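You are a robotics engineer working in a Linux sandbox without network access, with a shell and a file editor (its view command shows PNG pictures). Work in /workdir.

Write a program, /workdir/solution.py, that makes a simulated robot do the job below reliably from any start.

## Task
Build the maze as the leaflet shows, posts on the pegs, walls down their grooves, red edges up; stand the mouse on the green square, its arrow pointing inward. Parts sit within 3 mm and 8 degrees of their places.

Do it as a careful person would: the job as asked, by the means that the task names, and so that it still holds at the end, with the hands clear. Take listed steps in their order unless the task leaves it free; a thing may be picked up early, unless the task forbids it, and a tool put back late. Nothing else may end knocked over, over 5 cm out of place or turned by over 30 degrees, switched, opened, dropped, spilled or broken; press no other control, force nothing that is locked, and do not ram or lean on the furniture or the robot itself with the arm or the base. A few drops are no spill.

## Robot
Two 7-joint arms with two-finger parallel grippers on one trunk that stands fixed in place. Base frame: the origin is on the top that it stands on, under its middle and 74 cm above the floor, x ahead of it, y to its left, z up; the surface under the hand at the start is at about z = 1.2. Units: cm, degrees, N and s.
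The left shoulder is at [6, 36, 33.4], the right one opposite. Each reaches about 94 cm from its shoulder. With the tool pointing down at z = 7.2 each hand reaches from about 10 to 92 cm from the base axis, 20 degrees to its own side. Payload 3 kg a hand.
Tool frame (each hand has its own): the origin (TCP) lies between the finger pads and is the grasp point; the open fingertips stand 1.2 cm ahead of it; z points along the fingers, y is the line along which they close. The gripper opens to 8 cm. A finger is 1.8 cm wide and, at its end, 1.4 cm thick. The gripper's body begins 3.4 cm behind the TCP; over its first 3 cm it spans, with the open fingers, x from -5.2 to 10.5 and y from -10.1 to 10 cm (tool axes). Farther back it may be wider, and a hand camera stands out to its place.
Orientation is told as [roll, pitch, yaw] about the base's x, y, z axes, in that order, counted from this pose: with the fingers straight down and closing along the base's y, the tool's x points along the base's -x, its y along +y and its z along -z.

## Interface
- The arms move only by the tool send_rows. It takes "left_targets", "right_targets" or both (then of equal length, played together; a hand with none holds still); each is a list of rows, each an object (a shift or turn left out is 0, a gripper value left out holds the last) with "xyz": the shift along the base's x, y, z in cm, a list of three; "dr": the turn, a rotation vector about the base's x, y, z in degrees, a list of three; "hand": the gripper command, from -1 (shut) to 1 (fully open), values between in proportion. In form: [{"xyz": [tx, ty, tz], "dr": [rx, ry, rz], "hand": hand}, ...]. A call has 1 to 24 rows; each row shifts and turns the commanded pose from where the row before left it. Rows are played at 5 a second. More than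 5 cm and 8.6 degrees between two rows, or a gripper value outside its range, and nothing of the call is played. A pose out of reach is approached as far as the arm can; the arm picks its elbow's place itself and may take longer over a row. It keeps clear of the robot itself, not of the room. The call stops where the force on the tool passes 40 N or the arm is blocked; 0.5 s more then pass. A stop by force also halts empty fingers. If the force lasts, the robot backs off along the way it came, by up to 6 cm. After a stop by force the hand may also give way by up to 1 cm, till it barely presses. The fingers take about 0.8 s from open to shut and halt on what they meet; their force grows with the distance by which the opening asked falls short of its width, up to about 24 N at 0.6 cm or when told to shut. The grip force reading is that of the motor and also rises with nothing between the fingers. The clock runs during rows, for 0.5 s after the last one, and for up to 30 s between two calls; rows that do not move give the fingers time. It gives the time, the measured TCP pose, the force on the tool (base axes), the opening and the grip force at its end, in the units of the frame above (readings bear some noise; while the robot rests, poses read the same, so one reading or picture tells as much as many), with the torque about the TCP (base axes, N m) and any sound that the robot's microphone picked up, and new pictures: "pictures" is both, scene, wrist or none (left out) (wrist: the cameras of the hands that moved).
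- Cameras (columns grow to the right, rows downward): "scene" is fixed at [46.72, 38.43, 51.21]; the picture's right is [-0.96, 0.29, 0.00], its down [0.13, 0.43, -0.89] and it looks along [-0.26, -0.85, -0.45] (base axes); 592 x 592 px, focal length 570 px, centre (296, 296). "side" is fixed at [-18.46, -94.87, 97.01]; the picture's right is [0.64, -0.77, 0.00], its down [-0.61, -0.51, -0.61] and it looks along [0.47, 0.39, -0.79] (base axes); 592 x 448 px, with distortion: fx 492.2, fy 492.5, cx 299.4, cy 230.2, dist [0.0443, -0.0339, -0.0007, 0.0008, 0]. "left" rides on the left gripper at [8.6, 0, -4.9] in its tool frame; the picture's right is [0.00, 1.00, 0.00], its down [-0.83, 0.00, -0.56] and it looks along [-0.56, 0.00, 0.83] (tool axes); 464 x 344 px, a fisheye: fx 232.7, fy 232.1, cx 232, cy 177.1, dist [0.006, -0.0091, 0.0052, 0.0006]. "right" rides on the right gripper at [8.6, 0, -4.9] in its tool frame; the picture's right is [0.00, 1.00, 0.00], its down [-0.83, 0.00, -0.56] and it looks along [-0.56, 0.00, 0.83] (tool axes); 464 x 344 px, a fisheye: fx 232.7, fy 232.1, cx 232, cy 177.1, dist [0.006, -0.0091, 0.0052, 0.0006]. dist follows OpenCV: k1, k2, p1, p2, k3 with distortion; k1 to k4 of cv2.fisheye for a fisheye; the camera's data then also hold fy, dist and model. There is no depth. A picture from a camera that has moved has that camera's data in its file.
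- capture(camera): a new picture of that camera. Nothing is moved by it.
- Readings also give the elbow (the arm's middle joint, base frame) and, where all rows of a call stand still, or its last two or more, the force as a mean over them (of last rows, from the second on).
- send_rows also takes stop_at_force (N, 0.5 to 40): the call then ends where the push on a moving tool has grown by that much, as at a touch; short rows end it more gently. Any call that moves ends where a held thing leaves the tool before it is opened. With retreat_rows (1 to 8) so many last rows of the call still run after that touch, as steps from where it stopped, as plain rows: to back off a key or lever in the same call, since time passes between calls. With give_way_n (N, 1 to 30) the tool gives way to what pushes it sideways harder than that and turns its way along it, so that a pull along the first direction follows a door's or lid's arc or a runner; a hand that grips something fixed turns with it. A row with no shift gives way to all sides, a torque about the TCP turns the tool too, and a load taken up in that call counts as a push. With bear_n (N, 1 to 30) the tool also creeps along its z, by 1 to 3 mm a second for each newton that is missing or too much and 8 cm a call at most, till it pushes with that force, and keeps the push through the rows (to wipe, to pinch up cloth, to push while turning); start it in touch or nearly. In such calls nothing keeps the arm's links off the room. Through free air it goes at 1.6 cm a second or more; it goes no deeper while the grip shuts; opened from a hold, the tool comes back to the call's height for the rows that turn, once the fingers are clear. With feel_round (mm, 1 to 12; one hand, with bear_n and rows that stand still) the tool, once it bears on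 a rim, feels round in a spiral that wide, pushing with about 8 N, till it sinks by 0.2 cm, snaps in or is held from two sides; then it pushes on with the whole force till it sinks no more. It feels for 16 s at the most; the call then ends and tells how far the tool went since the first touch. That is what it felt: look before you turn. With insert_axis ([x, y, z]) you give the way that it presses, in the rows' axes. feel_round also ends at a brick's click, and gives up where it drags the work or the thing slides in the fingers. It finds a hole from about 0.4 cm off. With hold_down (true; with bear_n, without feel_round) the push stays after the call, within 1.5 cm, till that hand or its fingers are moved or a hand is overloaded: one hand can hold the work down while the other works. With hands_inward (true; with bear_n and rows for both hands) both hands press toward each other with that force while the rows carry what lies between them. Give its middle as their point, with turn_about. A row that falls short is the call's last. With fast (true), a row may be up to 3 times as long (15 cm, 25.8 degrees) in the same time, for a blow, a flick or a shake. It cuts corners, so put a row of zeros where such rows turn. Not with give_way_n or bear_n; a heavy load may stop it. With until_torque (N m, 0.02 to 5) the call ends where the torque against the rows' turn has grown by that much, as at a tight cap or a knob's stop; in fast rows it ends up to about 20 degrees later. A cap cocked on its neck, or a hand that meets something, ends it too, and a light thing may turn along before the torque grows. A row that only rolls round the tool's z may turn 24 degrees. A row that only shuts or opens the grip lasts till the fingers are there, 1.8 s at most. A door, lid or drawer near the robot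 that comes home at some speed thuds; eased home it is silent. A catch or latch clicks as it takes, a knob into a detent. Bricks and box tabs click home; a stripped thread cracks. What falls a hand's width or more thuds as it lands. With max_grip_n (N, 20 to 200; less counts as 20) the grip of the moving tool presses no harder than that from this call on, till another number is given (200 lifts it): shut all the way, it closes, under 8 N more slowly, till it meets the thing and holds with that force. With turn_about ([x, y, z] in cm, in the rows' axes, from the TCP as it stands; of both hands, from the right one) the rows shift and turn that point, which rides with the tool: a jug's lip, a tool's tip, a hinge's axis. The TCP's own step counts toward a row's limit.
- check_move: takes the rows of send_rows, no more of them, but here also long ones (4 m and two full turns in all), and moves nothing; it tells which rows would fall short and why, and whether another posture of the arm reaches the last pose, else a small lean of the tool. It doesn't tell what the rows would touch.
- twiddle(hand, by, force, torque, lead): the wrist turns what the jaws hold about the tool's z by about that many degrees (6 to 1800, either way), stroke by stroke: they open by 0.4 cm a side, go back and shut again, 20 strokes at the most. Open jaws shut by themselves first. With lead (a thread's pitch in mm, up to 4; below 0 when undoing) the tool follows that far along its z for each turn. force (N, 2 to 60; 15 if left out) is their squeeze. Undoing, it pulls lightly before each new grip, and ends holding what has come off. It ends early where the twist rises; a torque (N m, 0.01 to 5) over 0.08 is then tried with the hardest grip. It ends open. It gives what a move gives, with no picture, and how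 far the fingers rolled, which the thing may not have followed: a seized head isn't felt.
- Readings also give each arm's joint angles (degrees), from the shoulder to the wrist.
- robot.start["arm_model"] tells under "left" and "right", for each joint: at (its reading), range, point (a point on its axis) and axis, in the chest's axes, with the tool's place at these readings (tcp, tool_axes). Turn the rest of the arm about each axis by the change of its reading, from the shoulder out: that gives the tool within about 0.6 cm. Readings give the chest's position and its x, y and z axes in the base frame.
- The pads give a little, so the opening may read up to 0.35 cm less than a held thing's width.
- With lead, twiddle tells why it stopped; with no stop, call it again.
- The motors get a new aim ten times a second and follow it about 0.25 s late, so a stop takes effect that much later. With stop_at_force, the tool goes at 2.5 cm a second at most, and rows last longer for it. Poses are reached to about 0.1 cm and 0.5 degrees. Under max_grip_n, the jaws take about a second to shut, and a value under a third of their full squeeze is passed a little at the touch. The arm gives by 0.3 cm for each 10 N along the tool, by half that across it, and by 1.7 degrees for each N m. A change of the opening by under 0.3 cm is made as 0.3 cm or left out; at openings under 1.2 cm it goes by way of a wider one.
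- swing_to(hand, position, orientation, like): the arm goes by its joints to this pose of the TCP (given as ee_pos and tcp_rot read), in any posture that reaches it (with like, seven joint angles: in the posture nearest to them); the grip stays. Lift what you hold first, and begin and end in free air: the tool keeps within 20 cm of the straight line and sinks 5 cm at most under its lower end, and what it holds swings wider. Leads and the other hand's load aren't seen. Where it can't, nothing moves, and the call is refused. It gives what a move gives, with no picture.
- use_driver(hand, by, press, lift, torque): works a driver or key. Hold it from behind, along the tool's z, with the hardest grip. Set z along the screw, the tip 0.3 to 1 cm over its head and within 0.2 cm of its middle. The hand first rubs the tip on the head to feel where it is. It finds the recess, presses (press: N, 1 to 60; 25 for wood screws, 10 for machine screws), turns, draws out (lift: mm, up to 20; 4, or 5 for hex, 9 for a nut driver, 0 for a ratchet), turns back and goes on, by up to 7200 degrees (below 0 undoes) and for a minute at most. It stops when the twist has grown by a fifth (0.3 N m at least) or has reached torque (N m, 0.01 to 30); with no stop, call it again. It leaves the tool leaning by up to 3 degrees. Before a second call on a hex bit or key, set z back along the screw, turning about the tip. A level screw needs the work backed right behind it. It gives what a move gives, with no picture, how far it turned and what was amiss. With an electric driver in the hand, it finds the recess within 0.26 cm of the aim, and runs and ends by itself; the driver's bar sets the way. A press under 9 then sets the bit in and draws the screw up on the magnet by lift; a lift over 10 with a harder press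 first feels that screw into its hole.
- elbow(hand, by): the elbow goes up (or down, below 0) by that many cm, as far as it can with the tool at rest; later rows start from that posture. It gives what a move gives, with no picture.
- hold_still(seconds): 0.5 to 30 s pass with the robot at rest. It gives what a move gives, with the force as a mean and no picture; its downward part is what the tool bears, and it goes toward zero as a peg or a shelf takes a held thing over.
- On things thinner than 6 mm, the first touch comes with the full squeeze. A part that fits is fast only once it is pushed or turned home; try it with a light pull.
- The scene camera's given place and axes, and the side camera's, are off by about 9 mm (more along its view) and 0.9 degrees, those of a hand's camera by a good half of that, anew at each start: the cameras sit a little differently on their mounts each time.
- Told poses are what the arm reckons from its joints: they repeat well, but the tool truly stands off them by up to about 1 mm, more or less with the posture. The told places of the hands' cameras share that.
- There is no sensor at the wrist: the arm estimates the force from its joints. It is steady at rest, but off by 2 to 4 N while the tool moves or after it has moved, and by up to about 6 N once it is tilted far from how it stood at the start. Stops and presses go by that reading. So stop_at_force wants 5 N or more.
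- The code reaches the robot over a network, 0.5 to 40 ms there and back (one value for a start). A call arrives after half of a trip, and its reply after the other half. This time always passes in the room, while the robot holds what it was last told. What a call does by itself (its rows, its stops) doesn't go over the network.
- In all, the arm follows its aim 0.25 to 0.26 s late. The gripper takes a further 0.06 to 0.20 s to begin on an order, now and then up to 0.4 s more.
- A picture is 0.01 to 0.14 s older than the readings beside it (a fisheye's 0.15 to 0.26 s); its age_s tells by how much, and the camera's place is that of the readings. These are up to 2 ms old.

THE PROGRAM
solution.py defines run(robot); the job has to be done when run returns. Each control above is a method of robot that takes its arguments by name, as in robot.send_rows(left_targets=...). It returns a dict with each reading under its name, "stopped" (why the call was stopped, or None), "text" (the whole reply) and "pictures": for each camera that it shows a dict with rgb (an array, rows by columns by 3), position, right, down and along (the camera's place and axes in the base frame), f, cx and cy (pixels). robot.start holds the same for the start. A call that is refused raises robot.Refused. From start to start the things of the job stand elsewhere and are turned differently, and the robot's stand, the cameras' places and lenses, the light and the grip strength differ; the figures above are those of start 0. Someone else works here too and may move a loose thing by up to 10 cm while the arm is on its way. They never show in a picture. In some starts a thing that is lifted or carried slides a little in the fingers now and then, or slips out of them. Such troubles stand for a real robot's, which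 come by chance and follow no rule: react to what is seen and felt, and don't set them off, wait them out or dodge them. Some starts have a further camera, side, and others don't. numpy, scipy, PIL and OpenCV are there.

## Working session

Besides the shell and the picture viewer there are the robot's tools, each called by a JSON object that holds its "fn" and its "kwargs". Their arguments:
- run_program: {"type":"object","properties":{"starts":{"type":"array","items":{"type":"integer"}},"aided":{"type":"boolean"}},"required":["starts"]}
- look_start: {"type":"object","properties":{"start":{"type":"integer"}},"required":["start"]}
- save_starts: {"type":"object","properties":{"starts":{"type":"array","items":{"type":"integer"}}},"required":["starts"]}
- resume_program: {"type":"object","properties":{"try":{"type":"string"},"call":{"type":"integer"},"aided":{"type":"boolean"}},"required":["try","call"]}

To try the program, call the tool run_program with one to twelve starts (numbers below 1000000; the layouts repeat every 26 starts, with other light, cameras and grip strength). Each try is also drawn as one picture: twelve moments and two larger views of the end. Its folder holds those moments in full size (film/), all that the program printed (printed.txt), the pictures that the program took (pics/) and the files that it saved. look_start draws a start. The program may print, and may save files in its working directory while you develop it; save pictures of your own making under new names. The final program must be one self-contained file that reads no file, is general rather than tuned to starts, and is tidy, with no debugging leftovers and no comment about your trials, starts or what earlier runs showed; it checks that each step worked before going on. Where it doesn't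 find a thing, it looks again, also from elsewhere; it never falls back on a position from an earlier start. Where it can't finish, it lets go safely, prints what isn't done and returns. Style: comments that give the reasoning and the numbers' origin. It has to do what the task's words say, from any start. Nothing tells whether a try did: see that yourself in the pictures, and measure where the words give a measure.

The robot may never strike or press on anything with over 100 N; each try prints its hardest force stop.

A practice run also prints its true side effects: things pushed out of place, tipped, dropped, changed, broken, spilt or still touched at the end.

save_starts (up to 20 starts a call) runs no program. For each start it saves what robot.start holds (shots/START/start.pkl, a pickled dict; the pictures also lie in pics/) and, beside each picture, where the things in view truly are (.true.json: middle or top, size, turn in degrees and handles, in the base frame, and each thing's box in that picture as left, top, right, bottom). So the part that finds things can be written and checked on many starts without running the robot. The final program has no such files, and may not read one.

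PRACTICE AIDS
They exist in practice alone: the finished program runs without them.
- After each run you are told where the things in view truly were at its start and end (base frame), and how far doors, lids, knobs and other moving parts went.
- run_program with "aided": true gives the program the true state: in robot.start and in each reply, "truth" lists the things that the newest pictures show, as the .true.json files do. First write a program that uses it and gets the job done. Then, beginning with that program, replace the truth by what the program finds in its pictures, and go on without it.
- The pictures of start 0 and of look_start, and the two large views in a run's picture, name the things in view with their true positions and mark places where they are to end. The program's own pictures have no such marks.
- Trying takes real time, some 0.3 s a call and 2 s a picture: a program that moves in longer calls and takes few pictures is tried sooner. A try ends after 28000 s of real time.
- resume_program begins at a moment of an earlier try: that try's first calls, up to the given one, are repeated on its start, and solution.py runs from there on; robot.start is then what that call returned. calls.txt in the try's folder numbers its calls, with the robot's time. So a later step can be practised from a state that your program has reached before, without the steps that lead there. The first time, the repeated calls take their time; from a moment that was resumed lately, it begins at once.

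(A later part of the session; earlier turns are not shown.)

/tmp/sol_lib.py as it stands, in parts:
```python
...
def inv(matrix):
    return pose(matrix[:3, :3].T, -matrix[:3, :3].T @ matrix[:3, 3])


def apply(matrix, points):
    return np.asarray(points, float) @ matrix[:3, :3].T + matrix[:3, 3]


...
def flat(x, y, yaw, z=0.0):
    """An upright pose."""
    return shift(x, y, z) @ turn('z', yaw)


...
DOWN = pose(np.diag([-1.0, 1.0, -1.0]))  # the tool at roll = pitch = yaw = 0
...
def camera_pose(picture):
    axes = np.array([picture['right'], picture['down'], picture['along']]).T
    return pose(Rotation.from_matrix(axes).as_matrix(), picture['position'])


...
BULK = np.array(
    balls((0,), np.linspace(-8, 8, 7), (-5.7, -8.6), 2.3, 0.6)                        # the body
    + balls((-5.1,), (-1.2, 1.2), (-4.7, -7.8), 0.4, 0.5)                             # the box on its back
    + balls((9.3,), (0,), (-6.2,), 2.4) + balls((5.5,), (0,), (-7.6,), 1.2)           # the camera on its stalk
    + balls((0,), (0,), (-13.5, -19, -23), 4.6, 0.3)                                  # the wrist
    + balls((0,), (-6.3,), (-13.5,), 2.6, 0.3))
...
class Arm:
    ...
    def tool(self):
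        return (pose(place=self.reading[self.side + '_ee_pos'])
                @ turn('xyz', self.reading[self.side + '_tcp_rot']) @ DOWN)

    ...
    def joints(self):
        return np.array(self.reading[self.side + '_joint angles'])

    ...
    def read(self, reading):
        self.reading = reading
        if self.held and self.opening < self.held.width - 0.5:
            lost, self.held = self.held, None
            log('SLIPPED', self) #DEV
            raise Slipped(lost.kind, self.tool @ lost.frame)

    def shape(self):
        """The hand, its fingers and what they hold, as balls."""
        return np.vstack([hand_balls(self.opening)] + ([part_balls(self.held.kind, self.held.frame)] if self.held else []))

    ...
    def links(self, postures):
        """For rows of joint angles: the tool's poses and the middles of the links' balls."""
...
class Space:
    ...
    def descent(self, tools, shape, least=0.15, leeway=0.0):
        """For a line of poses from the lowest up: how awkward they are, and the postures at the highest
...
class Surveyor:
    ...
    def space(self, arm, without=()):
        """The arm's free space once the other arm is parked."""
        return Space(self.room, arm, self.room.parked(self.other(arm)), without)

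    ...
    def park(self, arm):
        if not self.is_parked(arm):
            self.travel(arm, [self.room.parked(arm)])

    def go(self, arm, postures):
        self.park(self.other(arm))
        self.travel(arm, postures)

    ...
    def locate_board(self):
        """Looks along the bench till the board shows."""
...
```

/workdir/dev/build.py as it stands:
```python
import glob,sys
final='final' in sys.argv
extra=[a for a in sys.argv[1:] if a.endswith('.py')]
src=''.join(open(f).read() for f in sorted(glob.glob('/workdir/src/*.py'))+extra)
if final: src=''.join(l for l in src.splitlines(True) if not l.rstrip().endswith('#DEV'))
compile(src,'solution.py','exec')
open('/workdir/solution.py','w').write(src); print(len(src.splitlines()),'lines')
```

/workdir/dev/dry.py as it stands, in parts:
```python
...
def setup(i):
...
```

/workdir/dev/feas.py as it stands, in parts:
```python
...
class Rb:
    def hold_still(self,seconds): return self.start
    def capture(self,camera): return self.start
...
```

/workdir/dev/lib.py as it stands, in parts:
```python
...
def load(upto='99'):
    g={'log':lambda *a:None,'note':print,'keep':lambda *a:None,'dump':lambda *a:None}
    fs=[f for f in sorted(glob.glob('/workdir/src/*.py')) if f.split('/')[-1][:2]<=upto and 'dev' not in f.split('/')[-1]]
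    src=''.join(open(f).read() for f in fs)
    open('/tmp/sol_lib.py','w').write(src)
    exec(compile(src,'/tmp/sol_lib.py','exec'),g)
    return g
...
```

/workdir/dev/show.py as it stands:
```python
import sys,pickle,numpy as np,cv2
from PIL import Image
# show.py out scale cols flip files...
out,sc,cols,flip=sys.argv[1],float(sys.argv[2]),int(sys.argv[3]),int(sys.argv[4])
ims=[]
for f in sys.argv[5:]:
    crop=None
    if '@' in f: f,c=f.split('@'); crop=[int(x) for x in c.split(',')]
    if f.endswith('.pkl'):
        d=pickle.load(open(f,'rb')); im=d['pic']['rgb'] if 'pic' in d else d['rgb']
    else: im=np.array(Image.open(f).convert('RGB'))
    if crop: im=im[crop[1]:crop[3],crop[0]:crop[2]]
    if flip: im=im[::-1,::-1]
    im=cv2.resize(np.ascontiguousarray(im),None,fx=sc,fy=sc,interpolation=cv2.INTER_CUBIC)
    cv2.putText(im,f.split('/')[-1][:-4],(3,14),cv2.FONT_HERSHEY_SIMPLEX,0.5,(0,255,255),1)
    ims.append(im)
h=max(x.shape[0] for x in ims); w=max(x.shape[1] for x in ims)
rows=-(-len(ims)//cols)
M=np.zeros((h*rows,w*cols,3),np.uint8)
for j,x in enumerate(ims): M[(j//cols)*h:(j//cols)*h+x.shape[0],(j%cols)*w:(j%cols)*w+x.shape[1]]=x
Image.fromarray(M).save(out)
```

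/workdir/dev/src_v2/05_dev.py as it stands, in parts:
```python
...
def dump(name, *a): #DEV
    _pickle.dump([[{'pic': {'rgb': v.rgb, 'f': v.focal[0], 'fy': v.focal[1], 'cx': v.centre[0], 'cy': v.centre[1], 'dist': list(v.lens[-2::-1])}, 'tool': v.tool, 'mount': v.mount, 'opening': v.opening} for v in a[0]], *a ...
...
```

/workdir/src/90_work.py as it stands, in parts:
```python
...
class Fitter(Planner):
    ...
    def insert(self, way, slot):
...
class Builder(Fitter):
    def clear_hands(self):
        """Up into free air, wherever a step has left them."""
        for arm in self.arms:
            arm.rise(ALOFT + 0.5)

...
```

{"fn": "run_program", "kwargs": {"starts": [75]}}

```text
start 75: the program ran to its end; ended at 26 s after 29 calls; force stops 0; side effects: none; picture: runs/028_start75/film.png
truly, at the start (base frame, cm): maze post middle [10.3, -4.7, 1.8], turned -125.0 degrees; maze post middle [31.8, 43.4, 1.8], turned 18.0 degrees; maze post middle [27.0, -29.3, 1.8], turned -157.0 degrees; maze post middle [53.4, 42.0, 1.8], turned 166.0 degrees; maze post middle [27.2, -24.4, 1.8], turned 49.0 degrees; maze post middle [58.1, 35.1, 1.8], turned 71.0 degrees; maze wall middle [25.9, 26.2, 1.8], turned -1.0 degrees; maze wall middle [27.3, -39.7, 1.8], turned -178.0 degrees; maze wall middle [11.5, 3.4, 1.8], turned -120.0 degrees; maze wall middle [58.1, -34.4, 1.8], turned -125.0 degrees; maze wall middle [41.8, 33.2, 1.8], turned 148.0 degrees; maze wall middle [42.3, -35.2, 1.8], turned -63.0 degrees; maze wall middle [8.4, 21.0, 1.8], turned 33.0 degrees; maze wall middle [49.9, -26.6, 1.8], turned 4.0 degrees; maze wall middle [29.1, 37.2, 1.8], turned -135.0 degrees; robot mouse middle [11.4, -18.6, 1.1], turned -60.0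 degrees
truly, at the end (base frame, cm): maze post middle [10.3, -4.7, 1.8], turned -125.0 degrees; maze post middle [31.8, 43.4, 1.8], turned 18.0 degrees; maze post middle [27.0, -29.3, 1.8], turned -157.0 degrees; maze post middle [53.4, 42.0, 1.8], turned 166.0 degrees; maze post middle [27.2, -24.4, 1.8], turned 49.0 degrees; maze post middle [58.1, 35.1, 1.8], turned 71.0 degrees; maze wall middle [25.9, 26.2, 1.8], turned -1.0 degrees; maze wall middle [27.3, -39.7, 1.8], turned -178.0 degrees; maze wall middle [11.5, 3.4, 1.8], turned -120.0 degrees; maze wall middle [58.1, -34.4, 1.8], turned -125.0 degrees; maze wall middle [41.8, 33.2, 1.8], turned 148.0 degrees; maze wall middle [42.3, -35.2, 1.8], turned -63.0 degrees; maze wall middle [8.4, 21.0, 1.8], turned 33.0 degrees; maze wall middle [49.9, -26.6, 1.8], turned 4.0 degrees; maze wall middle [29.1, 37.2, 1.8], turned -135.0 degrees; robot mouse middle [11.4, -18.6, 1.1], turned -60.0 degrees
ok [24.0, 0.0, 0.0, 140.0, 0.0, 40.0, -50.0] [18.0, 0.0, 7.0, 140.0, -0.0, 40.0, -50.0] [49.9 16.4 20.2] [0.225]
ok [32.0, -13.0, -35.0, 161.0, -40.0, 29.0, -46.0] [30.0, -13.0, -33.0, 161.0, -39.0, 29.0, -47.0] [43.9 36.8 16.3] [0.148]
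ok [38.0, -25.0, -60.0, 167.0, -58.0, 33.0, -43.0] [38.0, -25.0, -60.0, 167.0, -58.0, 33.0, -43.0] [38.5 43.4 14.5] [0.097]
ok [32.0, -13.0, -35.0, 161.0, -40.0, 29.0, -46.0] [31.0, -13.0, -34.0, 161.0, -40.0, 28.0, -46.0] [43.9 36.8 16.3] [0.148]
refused [33.0, -33.0, -72.0, 168.0, -68.0, 37.0, -45.0] [35.1 49.4 13.5] [0.086] it found no way there; nothing moved
refused [42.0, -31.0, -73.0, 170.0, -67.0, 36.0, -42.0] [34.9 43.9 12. ] [0.079] it found no way there; nothing moved
refused [45.0, -37.0, -86.0, 172.0, -76.0, 38.0, -40.0] [32.  43.5  9.4] [0.071] it found no way there; nothing moved
refused [45.0, -47.0, -86.0, 172.0, -76.0, 38.0, -40.0] [34.8 40.7 12.1] [0.083] it found no way there; nothing moved
refused [45.0, -37.0, -86.0, 172.0, -56.0, 38.0, -40.0] [31.2 41.7  9.7] [0.076] it found no way there; nothing moved
refused [45.0, -37.0, -86.0, 172.0, -76.0, 60.0, -40.0] [24.9 48.   7.6] [0.075] it found no way there; nothing moved
refused [45.0, -37.0, -86.0, 165.0, -76.0, 38.0, -40.0] [36.3 49.2 11.6] [0.084] it found no way there; nothing moved
refused [45.0, -37.0, -86.0, 172.0, -76.0, 38.0, 50.0] [32.  43.5  9.4] [0.071] it found no way there; nothing moved
refused [15.0, -37.0, -86.0, 172.0, -76.0, 38.0, -40.0] [24.7 55.5  9.4] [0.071] it found no way there; nothing moved
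refused [75.0, -37.0, -86.0, 172.0, -76.0, 38.0, -40.0] [32.3 29.5  9.4] [0.071] it found no way there; nothing moved
refused [106.0, -27.0, -80.0, 172.0, -65.0, 30.0, -181.0] [25.  16.   9.6] [0.063] it found no way there; nothing moved
```

```bash
cd /workdir && python dev/show.py /tmp/a.png 1.3 2 0 start0/pics/000_side.png runs/028_start75/film/11*.png; ls runs/028_start75/film runs/028_start75/pics | head -30
```

```text
runs/028_start75/film:
00_0s.png
01_0s.png
02_5s.png
03_5s.png
04_11s.png
05_11s.png
06_17s.png
07_17s.png
08_24s.png
09_24s.png
10_26s.png
11_26s.png

runs/028_start75/pics:
000_left.json
000_left.png
000_right.json
000_right.png
000_scene.json
000_scene.png
000_side.json
000_side.png
002_right.json
002_right.png
004_left.json
004_left.png
013_right.json
013_right.png
```

View /tmp/a.png

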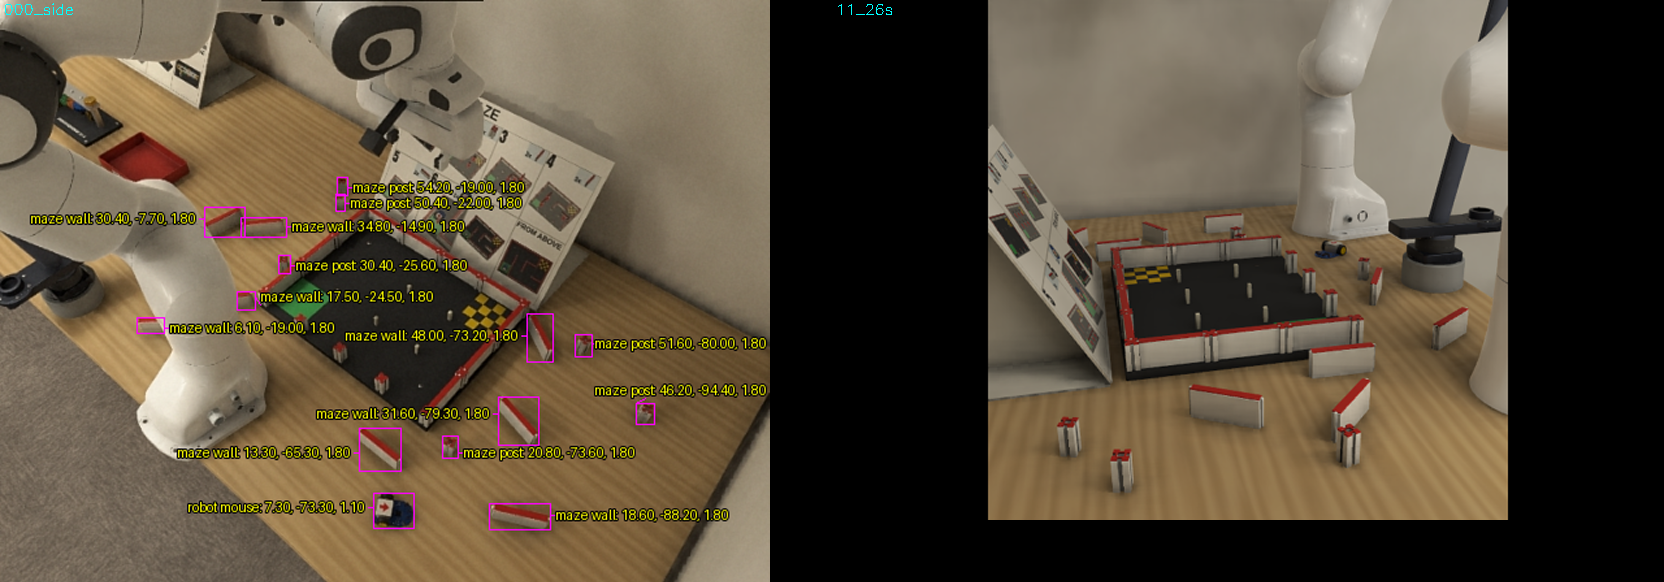

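```bash
cd /workdir && cat > dev/x11.py <<'E'


def _build(self):
    self.clear_hands()
    arm = self.locate_board()
    self.park(self.arms[0]); self.park(self.arms[1])
    def tryq(a, q, quiet=False):
        q=np.array(q,float); tool = a.links(q)[0][0]
        angles = Rotation.from_matrix((tool @ DOWN)[:3, :3]).as_euler('xyz', degrees=True)
        try:
            a.read(a.robot.swing_to(hand=a.side, position=tool[:3, 3].tolist(), orientation=angles.tolist(), like=q.tolist()))
            if not quiet: print(a.side,'ok', q.astype(int).tolist(), a.joints.round().astype(int).tolist(), tool[:3,3].round(1))
        except a.robot.Refused as e:
            print(a.side,'refused', q.astype(int).tolist(), tool[:3,3].round(1))
    for a in self.arms[::-1]:
      for s in (1,-1):
        q1 = 60 if s>0 else -30
        tryq(a,[10,0,0,140,0,40,-50],1)
        for q in ([q1,-13,-35,161,-40,29,-46],[q1,-25,-60,167,-58,33,-43],[q1,-33,-72,168,-68,37,-45],[q1,-37,-86,172,-76,38,-40]):
            tryq(a,np.array(q)*[1,1,s,1,s,1,s])
        tryq(a,np.array([q1,-13,-35,161,-40,29,-46])*[1,1,s,1,s,1,s],1)
      tryq(a,[10,0,0,140,0,40,-50],1)
      self.park(a)
Builder.build = _build
E
python dev/build.py dev/x11.py
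```

```text
2239 lines
```

{"fn": "run_program", "kwargs": {"starts": [0]}}

```text
start 0: the program ran to its end; ended at 67 s after 41 calls; force stops 0; side effects: none; picture: runs/029_start0/film.png
truly, at the start (base frame, cm): maze post middle [51.6, -80.0, 1.8], turned -19.0 degrees; maze post middle [30.4, -25.6, 1.8], turned -57.0 degrees; maze post middle [20.8, -73.6, 1.8], turned 103.0 degrees; maze post middle [54.2, -19.0, 1.8], turned 35.0 degrees; maze post middle [46.2, -94.4, 1.8], turned 18.0 degrees; maze post middle [50.4, -22.0, 1.8], turned 39.0 degrees; maze wall middle [6.1, -19.0, 1.8], turned 135.0 degrees; maze wall middle [48.0, -73.2, 1.8], turned 56.0 degrees; maze wall middle [17.7, -8.3, 1.8], turned -4.0 degrees; maze wall middle [13.3, -65.3, 1.8], turned 90.0 degrees; maze wall middle [17.5, -24.5, 1.8], turned 141.0 degrees; maze wall middle [18.6, -88.2, 1.8], turned -62.0 degrees; maze wall middle [30.4, -7.7, 1.8], turned -13.0 degrees; maze wall middle [31.6, -79.3, 1.8], turned -105.0 degrees; maze wall middle [34.8, -14.9, 1.8], turned 140.0 degrees; robot mouse middle [7.3, -73.3, 1.1], turned -149.0 degrees
truly, at the end (base frame, cm): maze post middle [51.6, -80.0, 1.8], turned -19.0 degrees; maze post middle [30.4, -25.6, 1.8], turned -57.0 degrees; maze post middle [20.8, -73.6, 1.8], turned 103.0 degrees; maze post middle [54.2, -19.0, 1.8], turned 35.0 degrees; maze post middle [46.2, -94.4, 1.8], turned 18.0 degrees; maze post middle [50.4, -22.0, 1.8], turned 39.0 degrees; maze wall middle [6.1, -19.0, 1.8], turned 135.0 degrees; maze wall middle [48.0, -73.2, 1.8], turned 56.0 degrees; maze wall middle [17.7, -8.3, 1.8], turned -4.0 degrees; maze wall middle [13.3, -65.3, 1.8], turned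 90.0 degrees; maze wall middle [17.5, -24.5, 1.8], turned 141.0 degrees; maze wall middle [18.6, -88.2, 1.8], turned -62.0 degrees; maze wall middle [30.4, -7.7, 1.8], turned -13.0 degrees; maze wall middle [31.6, -79.3, 1.8], turned -105.0 degrees; maze wall middle [34.8, -14.9, 1.8], turned 140.0 degrees; robot mouse middle [7.3, -73.3, 1.1], turned -149.0 degrees
left ok [60, -13, -35, 161, -40, 29, -46] [57, -13, -32, 161, -39, 28, -46] [39.9 18.9 16.3]
left ok [60, -25, -60, 167, -58, 33, -43] [57, -24, -57, 167, -56, 31, -44] [38.9 30.7 14.5]
left refused [60, -33, -72, 168, -68, 37, -45] [38.  34.7 13.5]
left refused [60, -37, -86, 172, -76, 38, -40] [33.1 36.6  9.4]
left ok [-30, -13, 35, 161, 40, 29, 46] [-28, -13, 32, 161, 38, 29, 47] [43.9 33.9 16.3]
left ok [-30, -25, 60, 167, 58, 33, 43] [-28, -24, 58, 167, 56, 32, 44] [37.1 24.2 14.5]
left ok [-30, -33, 72, 168, 68, 37, 45] [-29, -31, 70, 168, 66, 35, 46] [34.4 21.1 13.5]
left ok [-30, -37, 86, 172, 76, 38, 40] [-30, -34, 85, 172, 74, 35, 41] [29.2 22.   9.4]
right ok [60, -13, -35, 161, -40, 29, -46] [57, -13, -32, 161, -40, 28, -46] [ 39.9 -18.9  16.3]
right ok [60, -25, -60, 167, -58, 33, -43] [58, -24, -58, 167, -56, 32, -44] [ 38.9 -30.7  14.5]
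right refused [60, -33, -72, 168, -68, 37, -45] [ 38.  -34.7  13.5]
right refused [60, -37, -86, 172, -76, 38, -40] [ 33.1 -36.6   9.4]
right ok [-30, -13, 35, 161, 40, 29, 46] [-27, -13, 32, 161, 39, 29, 47] [ 43.9 -33.9  16.3]
right ok [-30, -25, 60, 167, 58, 33, 43] [-28, -24, 58, 167, 56, 32, 44] [ 37.1 -24.2  14.5]
right ok [-30, -33, 72, 168, 68, 37, 45] [-29, -31, 70, 168, 66, 35, 46] [ 34.4 -21.1  13.5]
right ok [-30, -37, 86, 172, 76, 38, 40] [-29, -34, 85, 172, 74, 35, 41] [ 29.2 -22.    9.4]
```

```bash
cd /workdir && cat > dev/x11.py <<'E'


def _build(self):
    self.clear_hands()
    arm = self.locate_board()
    self.park(self.arms[0]); self.park(self.arms[1])
    out=[]
    for a in self.arms:
        for yaw in (90,0):
            tool=flat(40,-8,yaw,18)@DOWN
            c,p=self.space(a).descent([tool],a.shape())
            self.go(a,p[:1]); a.read(a.robot.hold_still(seconds=0.5))
            out.append((a.side,a.joints,a.tool,a.robot.capture(camera='scene')['pictures']['scene']))
    _pickle.dump(out,open('hands.pkl','wb'))
Builder.build = _build
E
python dev/build.py dev/x11.py
```

```text
2230 lines
```

{"fn": "run_program", "kwargs": {"starts": [0]}}

```text
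start 0: the program ran to its end; ended at 53 s after 33 calls; force stops 0; side effects: none; picture: runs/030_start0/film.png
truly, at the start (base frame, cm): maze post middle [51.6, -80.0, 1.8], turned -19.0 degrees; maze post middle [30.4, -25.6, 1.8], turned -57.0 degrees; maze post middle [20.8, -73.6, 1.8], turned 103.0 degrees; maze post middle [54.2, -19.0, 1.8], turned 35.0 degrees; maze post middle [46.2, -94.4, 1.8], turned 18.0 degrees; maze post middle [50.4, -22.0, 1.8], turned 39.0 degrees; maze wall middle [6.1, -19.0, 1.8], turned 135.0 degrees; maze wall middle [48.0, -73.2, 1.8], turned 56.0 degrees; maze wall middle [17.7, -8.3, 1.8], turned -4.0 degrees; maze wall middle [13.3, -65.3, 1.8], turned 90.0 degrees; maze wall middle [17.5, -24.5, 1.8], turned 141.0 degrees; maze wall middle [18.6, -88.2, 1.8], turned -62.0 degrees; maze wall middle [30.4, -7.7, 1.8], turned -13.0 degrees; maze wall middle [31.6, -79.3, 1.8], turned -105.0 degrees; maze wall middle [34.8, -14.9, 1.8], turned 140.0 degrees; robot mouse middle [7.3, -73.3, 1.1], turned -149.0 degrees
truly, at the end (base frame, cm): maze post middle [51.6, -80.0, 1.8], turned -19.0 degrees; maze post middle [30.4, -25.6, 1.8], turned -57.0 degrees; maze post middle [20.8, -73.6, 1.8], turned 103.0 degrees; maze post middle [54.2, -19.0, 1.8], turned 35.0 degrees; maze post middle [46.2, -94.4, 1.8], turned 18.0 degrees; maze post middle [50.4, -22.0, 1.8], turned 39.0 degrees; maze wall middle [6.1, -19.0, 1.8], turned 135.0 degrees; maze wall middle [48.0, -73.2, 1.8], turned 56.0 degrees; maze wall middle [17.7, -8.3, 1.8], turned -4.0 degrees; maze wall middle [13.3, -65.3, 1.8], turned 90.0 degrees; maze wall middle [17.5, -24.5, 1.8], turned 141.0 degrees; maze wall middle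 [18.6, -88.2, 1.8], turned -62.0 degrees; maze wall middle [30.4, -7.7, 1.8], turned -13.0 degrees; maze wall middle [31.6, -79.3, 1.8], turned -105.0 degrees; maze wall middle [34.8, -14.9, 1.8], turned 140.0 degrees; robot mouse middle [7.3, -73.3, 1.1], turned -149.0 degrees
```

```bash
cd /workdir && export OMP_NUM_THREADS=1; python - <<'E'
import sys; sys.path.insert(0,'dev')
from dry import *
P=setup(0); A={a.side:a for a in P.arms}
ims=[]
for side,q,tool,pic in pickle.load(open('runs/030_start0/hands.pkl','rb')):
    im=cv2.resize(pic['rgb'],None,fx=1.2,fy=1.2); cam=camera_pose(pic)
    def draw(pts,rs,c):
        s=apply(inv(cam),pts)
        for p,r in zip(s,rs):
            u=(p[:2]/p[2]*pic['f']+[pic['cx'],pic['cy']])*1.2
            cv2.circle(im,(int(u[0]),int(u[1])),int(r/p[2]*pic['f']*1.2),c,1)
    draw(apply(tool,BULK[:,:3]),BULK[:,3],(255,0,0))
    draw(A[side].links(q)[1][0][:6],Arm.LINK_RADII[:6],(0,0,255))
    cv2.putText(im,side+str(q.round().astype(int)),(5,20),0,0.6,(255,255,0)); ims.append(im[:450])
cv2.imwrite('/tmp/a.png',np.vstack([np.hstack(ims[:2]),np.hstack(ims[2:])])[...,::-1])
E
```

```text
(no output)
```

View /tmp/a.png

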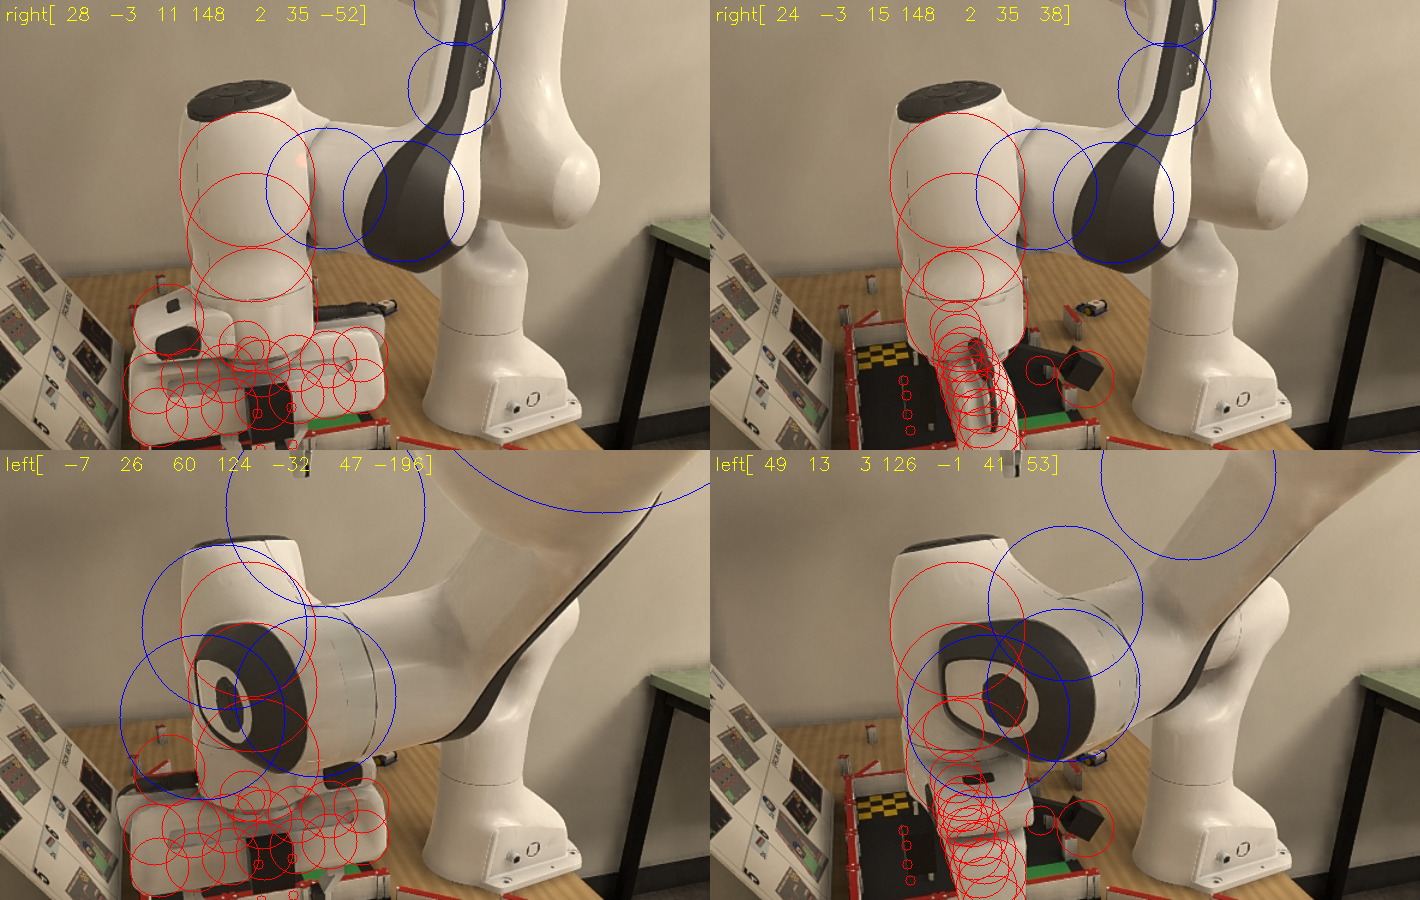

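```bash
cd /workdir && wc -l src/*.py && cat src/00_head.py src/05_dev.py src/10_geometry.py src/20_kit.py
```

```text
    11 src/00_head.py
    22 src/05_dev.py
    96 src/10_geometry.py
   198 src/20_kit.py
   176 src/30_view.py
   281 src/40_arm.py
   241 src/50_room.py
   215 src/60_sight.py
   269 src/70_survey.py
   340 src/80_plan.py
   366 src/90_work.py
  2215 total
"""Builds the leaflet's maze and stands the mouse on its green square.

Everything is found with the hands' cameras, by fitting the kit's edges to their pictures.
The board also serves to calibrate these cameras. For each slot, in the leaflet's order,
the program picks the part, arm and grip that leave most room, takes the part by its top,
measures part and board in one picture just over the slot, lowers it by feel, and
measures the result. A part that no grip takes straight to its slot is first set down
at a handier spot, or pushed there. One that was moved or has fallen is searched for;
if it lies on its side, the other hand takes it over to stand it up again.
"""

import pickle as _pickle, time as _time #DEV
_N=[0]; _T0=_time.process_time(); _F=[] #DEV
def _out(*a): #DEV
    if not _F: _F.append(open('log.txt','w')) #DEV
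    print(*a, file=_F[0], flush=True) #DEV
def note(*a): _out('  #', *a) #DEV
def log(name, arm): #DEV
    r, s = arm.reading, arm.side #DEV
    _out(f"    {r['t']:.1f} {s[0]} {name} {r[s+'_ee_pos']} {r[s+'_tcp_rot']} F{r[s+'_wrist_force']} w{r[s+'_grip_width']} g{r[s+'_finger_force']} j{[round(x) for x in r[s+'_joint angles']]}", ('STOP ' + r['stopped'][:230]) if r['stopped'] else '') #DEV
    if any(w in r['text'] for w in ('thud', 'click', 'crack', 'microphone', 'sound', 'heard')): _out('    TEXT', r['text'][-300:].replace('\n', ' | '), [k for k in r if 'right' not in k and 'left' not in k]) #DEV
def keep(view, picture, arm): #DEV
    _N[0] += 1 #DEV
    _pickle.dump({'pic': picture, 'tool': view.tool, 'mount': view.mount, 'opening': view.opening, 'side': arm.side, 'held': arm.held and (arm.held.kind, arm.held.frame), 'reading': {k: v for k, v in arm.reading.items() if k != 'pictures'}}, open(f'v{_N[0]:03d}.pkl', 'wb')) #DEV
    _out(f'  # view v{_N[0]:03d} cpu {_time.process_time()-_T0:.0f}') #DEV
def dump(name, *a): #DEV
    _pickle.dump([[{'pic': {'rgb': v.rgb, 'f': v.focal[0], 'fy': v.focal[1], 'cx': v.centre[0], 'cy': v.centre[1], 'dist': list(v.lens[-2::-1])}, 'tool': v.tool, 'mount': v.mount, 'opening': v.opening} for v in a[0]], *a[1:]], open(f'{name}{_N[0]:03d}.pkl', 'wb')) #DEV
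import faulthandler as _fh, signal as _sig #DEV
_W=open('watchdog.txt','w') if __name__!='devlib' else None #DEV
_fh.dump_traceback_later(5400, exit=True, file=_W) #DEV
def _cpu(*a): raise RuntimeError('cpu watchdog') #DEV
try: _sig.signal(_sig.SIGPROF,_cpu); _sig.setitimer(_sig.ITIMER_PROF,2000) #DEV
except Exception as _e: print('no cpu watchdog',_e) #DEV
import contextlib
import functools
import itertools

import cv2
import numpy as np
from scipy.optimize import least_squares
from scipy.spatial.transform import Rotation


# ---------------------------------------------------------------------------
# Poses: 4 x 4 matrices; lengths in cm, angles in degrees
# ---------------------------------------------------------------------------

def pose(rotation=np.eye(3), place=(0, 0, 0)):
    matrix = np.eye(4)
    matrix[:3, :3], matrix[:3, 3] = rotation, place
    return matrix


def shift(x=0.0, y=0.0, z=0.0):
    return pose(place=(x, y, z))


def turn(axis, angle):
    return pose(Rotation.from_euler(axis, angle, degrees=True).as_matrix())


def inv(matrix):
    return pose(matrix[:3, :3].T, -matrix[:3, :3].T @ matrix[:3, 3])


def apply(matrix, points):
    return np.asarray(points, float) @ matrix[:3, :3].T + matrix[:3, 3]


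def twist(six):
    """The pose of a shift (3 numbers) and a rotation vector (3 numbers)."""
    return pose(Rotation.from_rotvec(six[3:], degrees=True).as_matrix(), six[:3])


def untwist(matrix):
    return np.r_[matrix[:3, 3], Rotation.from_matrix(matrix[:3, :3]).as_rotvec(degrees=True)]


def angle_between(first, second):
    return norm(untwist(inv(first) @ second)[3:])


def flat(x, y, yaw, z=0.0):
    """An upright pose."""
    return shift(x, y, z) @ turn('z', yaw)


def yaw_of(matrix):
    return np.degrees(np.arctan2(matrix[1, 0], matrix[0, 0]))


def norm(vector):
    return np.linalg.norm(vector, axis=-1)


def apart(first, second):
    """The level distance between two poses."""
    return norm(first[:2, 3] - second[:2, 3])


DOWN = pose(np.diag([-1.0, 1.0, -1.0]))  # the tool at roll = pitch = yaw = 0


class Boxes:
    """A set of boxes, each given as (pose, lowest corner, highest corner)."""

    def __init__(self, boxes):
        self.list = list(boxes)
        frames = [inv(frame @ pose(place=np.add(low, high) / 2)) for frame, low, high in self.list]
        self.frames = np.reshape(frames, (-1, 4, 4))
        self.half = np.reshape([np.subtract(high, low) / 2 for _, low, high in self.list], (-1, 3))

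    def _local(self, points):
        stacked = points @ self.frames[:, :3, :3].reshape(-1, 3).T
        return stacked.reshape(points.shape[:-1] + (len(self.list), 3)) + self.frames[:, :3, 3]

    def distance(self, points):
        """From each point to the nearest box (below 0 inside one)."""
        beyond = np.abs(self._local(points)) - self.half
        signed = norm(np.maximum(beyond, 0)) + np.minimum(beyond.max(-1), 0)
        return signed.min(-1, initial=np.inf)

    def hide(self, eye, points, grow):
        """Which points lie behind a box; a box that holds the point itself does not count."""
        start, end, half = self._local(eye), self._local(points), self.half + grow
        with np.errstate(divide='ignore', invalid='ignore'):
            first, second = (-half - start) / (end - start), (half - start) / (end - start)
        enter, leave = np.minimum(first, second).max(-1), np.maximum(first, second).min(-1)
        return ((enter < leave) & (leave > 0) & (leave < 1)).any(-1)


# ---------------------------------------------------------------------------
# The kit, as measured in calibrated close-ups
# ---------------------------------------------------------------------------
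# A part's frame lies in the middle of its foot, z up, x along a wall or along
# the mouse's arrow. The board's frame lies on the table under its middle, with
# x away from the open side.

PITCH = 9.6       # from peg to peg
FLOOR = 1.2       # the board's top over the table
HEIGHT = 3.6      # of posts and walls
PEG = (0.25, 2.2)  # half width, height
CAP = 0.16        # how far the red reaches down the sides
HALF = {'post': (0.8, 0.8), 'wall': (4.25, 0.5), 'mouse': (2.85, 2.3)}  # with tongues and wheels
TALL = {'post': HEIGHT, 'wall': HEIGHT, 'mouse': 2.1}
WALL_BODY = 3.9   # half length of a wall without its tongues
SQUARE = 3.9      # half side of the green and of the chequered square
# The block between the mouse's wheels bears a white label with the arrow.
BLOCK_AT, BLOCK_HALF = -1.47, 1.18
ARROW = [(-2.25, -0.25), (-1.65, -0.25), (-1.65, -0.72), (-0.8, 0), (-1.65, 0.72), (-1.65, 0.25), (-2.25, 0.25)]
ALIKE = {'post': (0, 90, 180, 270), 'wall': (0, 180), 'mouse': (0,)}  # turns that change nothing

# The leaflet's steps 2 to 6. A node is (column, row), counted as in its plan
# "from above": column 0 to 4 from the left, row 0 to 3 from the open side.
LEAFLET = [
    [('post', (column, row)) for row in (2, 1) for column in (1, 2, 3)],
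    [('wall', (3, 2), (3, 3)), ('wall', (2, 2), (3, 2)), ('wall', (2, 1), (2, 2))],
    [('wall', (1, 1), (1, 2)), ('wall', (1, 0), (1, 1)), ('wall', (3, 1), (4, 1))],
    [('wall', (1, 0), (2, 0)), ('wall', (2, 0), (3, 0)), ('wall', (3, 0), (4, 0))],
    [('mouse', (0.5, 0.5))],
]
# What its step 1 shows as standing already: the rim's posts and three of its sides.
RIM = ([('post', (column, row)) for column in range(5) for row in range(4)
        if column in (0, 4) or row in (0, 3)]
       + [('wall', (column, 3), (column + 1, 3)) for column in range(4)]
       + [('wall', (column, row), (column, row + 1)) for column in (0, 4) for row in range(3)])
GREEN_CELL, CHEQUERED_CELL = (0.5, 0.5), (3.5, 2.5)


def node(column, row):
    return np.array([(row - 1.5) * PITCH, (2 - column) * PITCH, FLOOR])


def seat(slot):
    """Where the part of a slot stands, in the board's frame."""
    ends = [node(*end) for end in slot[1:]]
    along = ends[-1] - ends[0]
    return pose(place=np.mean(ends, 0)) @ turn('z', np.degrees(np.arctan2(along[1], along[0])))


def box_of(kind, frame):
    half_x, half_y = HALF[kind]
    return frame, (-half_x, -half_y, 0), (half_x, half_y, TALL[kind])


def solids(kind, frame):
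    """A part as boxes; the mouse's are its circuit board with the chips, and its block with the wheels."""
    if kind != 'mouse':
        return [box_of(kind, frame)]
    half_x, half_y = HALF[kind]
    return [(frame, (-half_x, -2, 0), (half_x, 2, 0.7)),
            (frame, (BLOCK_AT - BLOCK_HALF, -half_y, 0), (BLOCK_AT + BLOCK_HALF, half_y, TALL[kind]))]


def cloud(kind):
    """Points about 0.25 cm apart all through a part."""
    return np.vstack([list(itertools.product(*(np.linspace(a, b, int((b - a) / 0.25) + 2) for a, b in zip(low, high))))
                      for _, low, high in solids(kind, np.eye(4))])


CLOUD = {kind: cloud(kind) for kind in HALF}
X, Y, Z, NONE = *np.eye(3), np.zeros(3)


def middle_of(kind, frame):
    return apply(frame, TALL[kind] / 2 * Z)


def nearest_alike(kind, frame, other):
    """Of the poses in which a part looks as it does at frame, the one turned least from other."""
    return min((frame @ turn('z', angle) for angle in ALIKE[kind]), key=lambda each: angle_between(each, other))


def laid_flat(kind, frame, floor=0.0):
    """The nearest pose in which a part rests squarely on a floor; a wall does not stand on its tongue."""
    normals = [sign * axis for axis in (X, Y, Z)[kind == 'wall':] for sign in (1, -1)]
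    up = max((frame[:3, :3] @ normal for normal in normals), key=lambda normal: normal[2])
    level = pose(Rotation.align_vectors([Z], [up])[0].as_matrix() @ frame[:3, :3])
    x, y, _ = middle_of(kind, frame) - middle_of(kind, level)
    return shift(x, y, floor - apply(level, CLOUD[kind])[:, 2].min()) @ level


# What falls across an edge: redness, green or yellow, whiteness; or the shade changes either way.
RED, PRINT, PALE, SHADE = range(4)
EDGE = np.dtype([('point', float, 3), ('along', float, 3), ('out', float, 3),
                 ('front', float, 3), ('back', float, 3), ('channel', int)])


def edge(middle, along, offsets, out, front, back, channel):
    """Samples of an edge. The channel's value falls toward out; the edge shows
    where the face with normal front looks at the camera and back does not."""
    return np.array([(middle + offset * along, along, out, front, back, channel)
                     for offset in offsets], EDGE)


def moved(edges, frame):
    result = edges.copy()
    result['point'] = apply(frame, edges['point'])
    for field in ('along', 'out', 'front', 'back'):
        result[field] = edges[field] @ frame[:3, :3].T
    return result


def sides(kind):
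    """A part's four sides: normal, direction, distance, and where to sample
    them, clear of the corners, the grooves and the tongues."""
    for sign in (1, -1):
        if kind == 'post':
            legs = (-0.62, -0.5, -0.38, 0.38, 0.5, 0.62)
            yield sign * X, Y, HALF[kind][0], legs
            yield sign * Y, X, HALF[kind][1], legs
        else:
            yield sign * X, Y, WALL_BODY, (-0.36, -0.3, 0.3, 0.36)
            yield sign * Y, X, HALF[kind][1], np.linspace(-3.6, 3.6, 13)


def cap_edges(kind):
    """The outline of a part's red cap."""
    edges = []
    for normal, along, reach, offsets in sides(kind):
        top = normal * reach + HEIGHT * Z
        edges.append(edge(top, along, offsets, normal + Z, Z, normal, RED))
        edges.append(edge(top - CAP * Z, along, offsets, normal - Z, normal, NONE, RED))
    return np.concatenate(edges)


def body_edges(kind):
    """The outline of a part's white body: its foot and its upright corners."""
    edges = []
    for normal, along, reach, offsets in sides(kind):
        edges.append(edge(normal * reach, along, offsets, normal - Z, normal, NONE, PALE))
        width = WALL_BODY if kind == 'wall' and along is X else HALF[kind][1]
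        for side in (along, -along):
            edges.append(edge(normal * reach + side * width, Z, np.linspace(0.3, 3.0, 7),
                              normal + side, normal, side, PALE))
    return np.concatenate(edges)


def shade_edges(kind):
    """The same edges for a part that lies anyhow: they show as soon as one of their two faces does."""
    edges = body_edges(kind)
    edges['channel'] = SHADE
    foot = edges[edges['back'].any(1) == 0]
    foot['front'], foot['back'] = -Z, foot['front'].copy()
    edges['back'][edges['front'][:, 1] != 0] = NONE
    return np.concatenate([edges, foot])


def square_edges(middle, half, count, channel=PRINT):
    offsets = np.linspace(0.3 - half, half - 0.3, count)
    return [edge(middle + out * half, np.cross(Z, out), offsets, out, Z, NONE, channel)
            for out in (X, -X, Y, -Y)]


def label_edges():
    """The outlines of the mouse's label and of its arrow."""
    top = TALL['mouse'] * Z
    edges = square_edges(BLOCK_AT * X + top, BLOCK_HALF, 7, PALE)
    corners = np.c_[ARROW, np.zeros(len(ARROW))] + top
    for first, second in zip(corners, np.roll(corners, -1, 0)):
        length = norm(second - first)
        along = (second - first) / length
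        offsets = (-0.2, 0, 0.2) if length > 1 else (0,)
        edges.append(edge((first + second) / 2, along, offsets, np.cross(along, Z), Z, NONE, RED))
    return np.concatenate(edges)


def board_edges():
    """The edges that are fixed to the board: the rim's caps and the printed squares."""
    edges = []
    for slot in RIM:
        cap = moved(cap_edges(slot[0]), seat(slot))
        neighbours = Boxes(box_of(other[0], seat(other)) for other in RIM if other != slot)
        edges.append(cap[neighbours.distance(cap['point']) > 0.11])
    edges += square_edges(node(*GREEN_CELL), SQUARE, 12)
    for i, j in itertools.product(range(4), repeat=2):
        if (i + j) % 2 == 0:
            middle = node(*CHEQUERED_CELL) + np.array([i - 1.5, j - 1.5, 0]) * SQUARE / 2
            edges += square_edges(middle, SQUARE / 4, 3)
    return np.concatenate(edges)


TOP_EDGES = {'post': cap_edges('post'), 'wall': cap_edges('wall'), 'mouse': label_edges()}
ALL_EDGES = {kind: top if kind == 'mouse' else np.concatenate([top, body_edges(kind)])
             for kind, top in TOP_EDGES.items()}
FALLEN_EDGES = {kind: np.concatenate([TOP_EDGES[kind], shade_edges(kind)]) for kind in ('post', 'wall')}
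BOARD_EDGES = board_edges()
```

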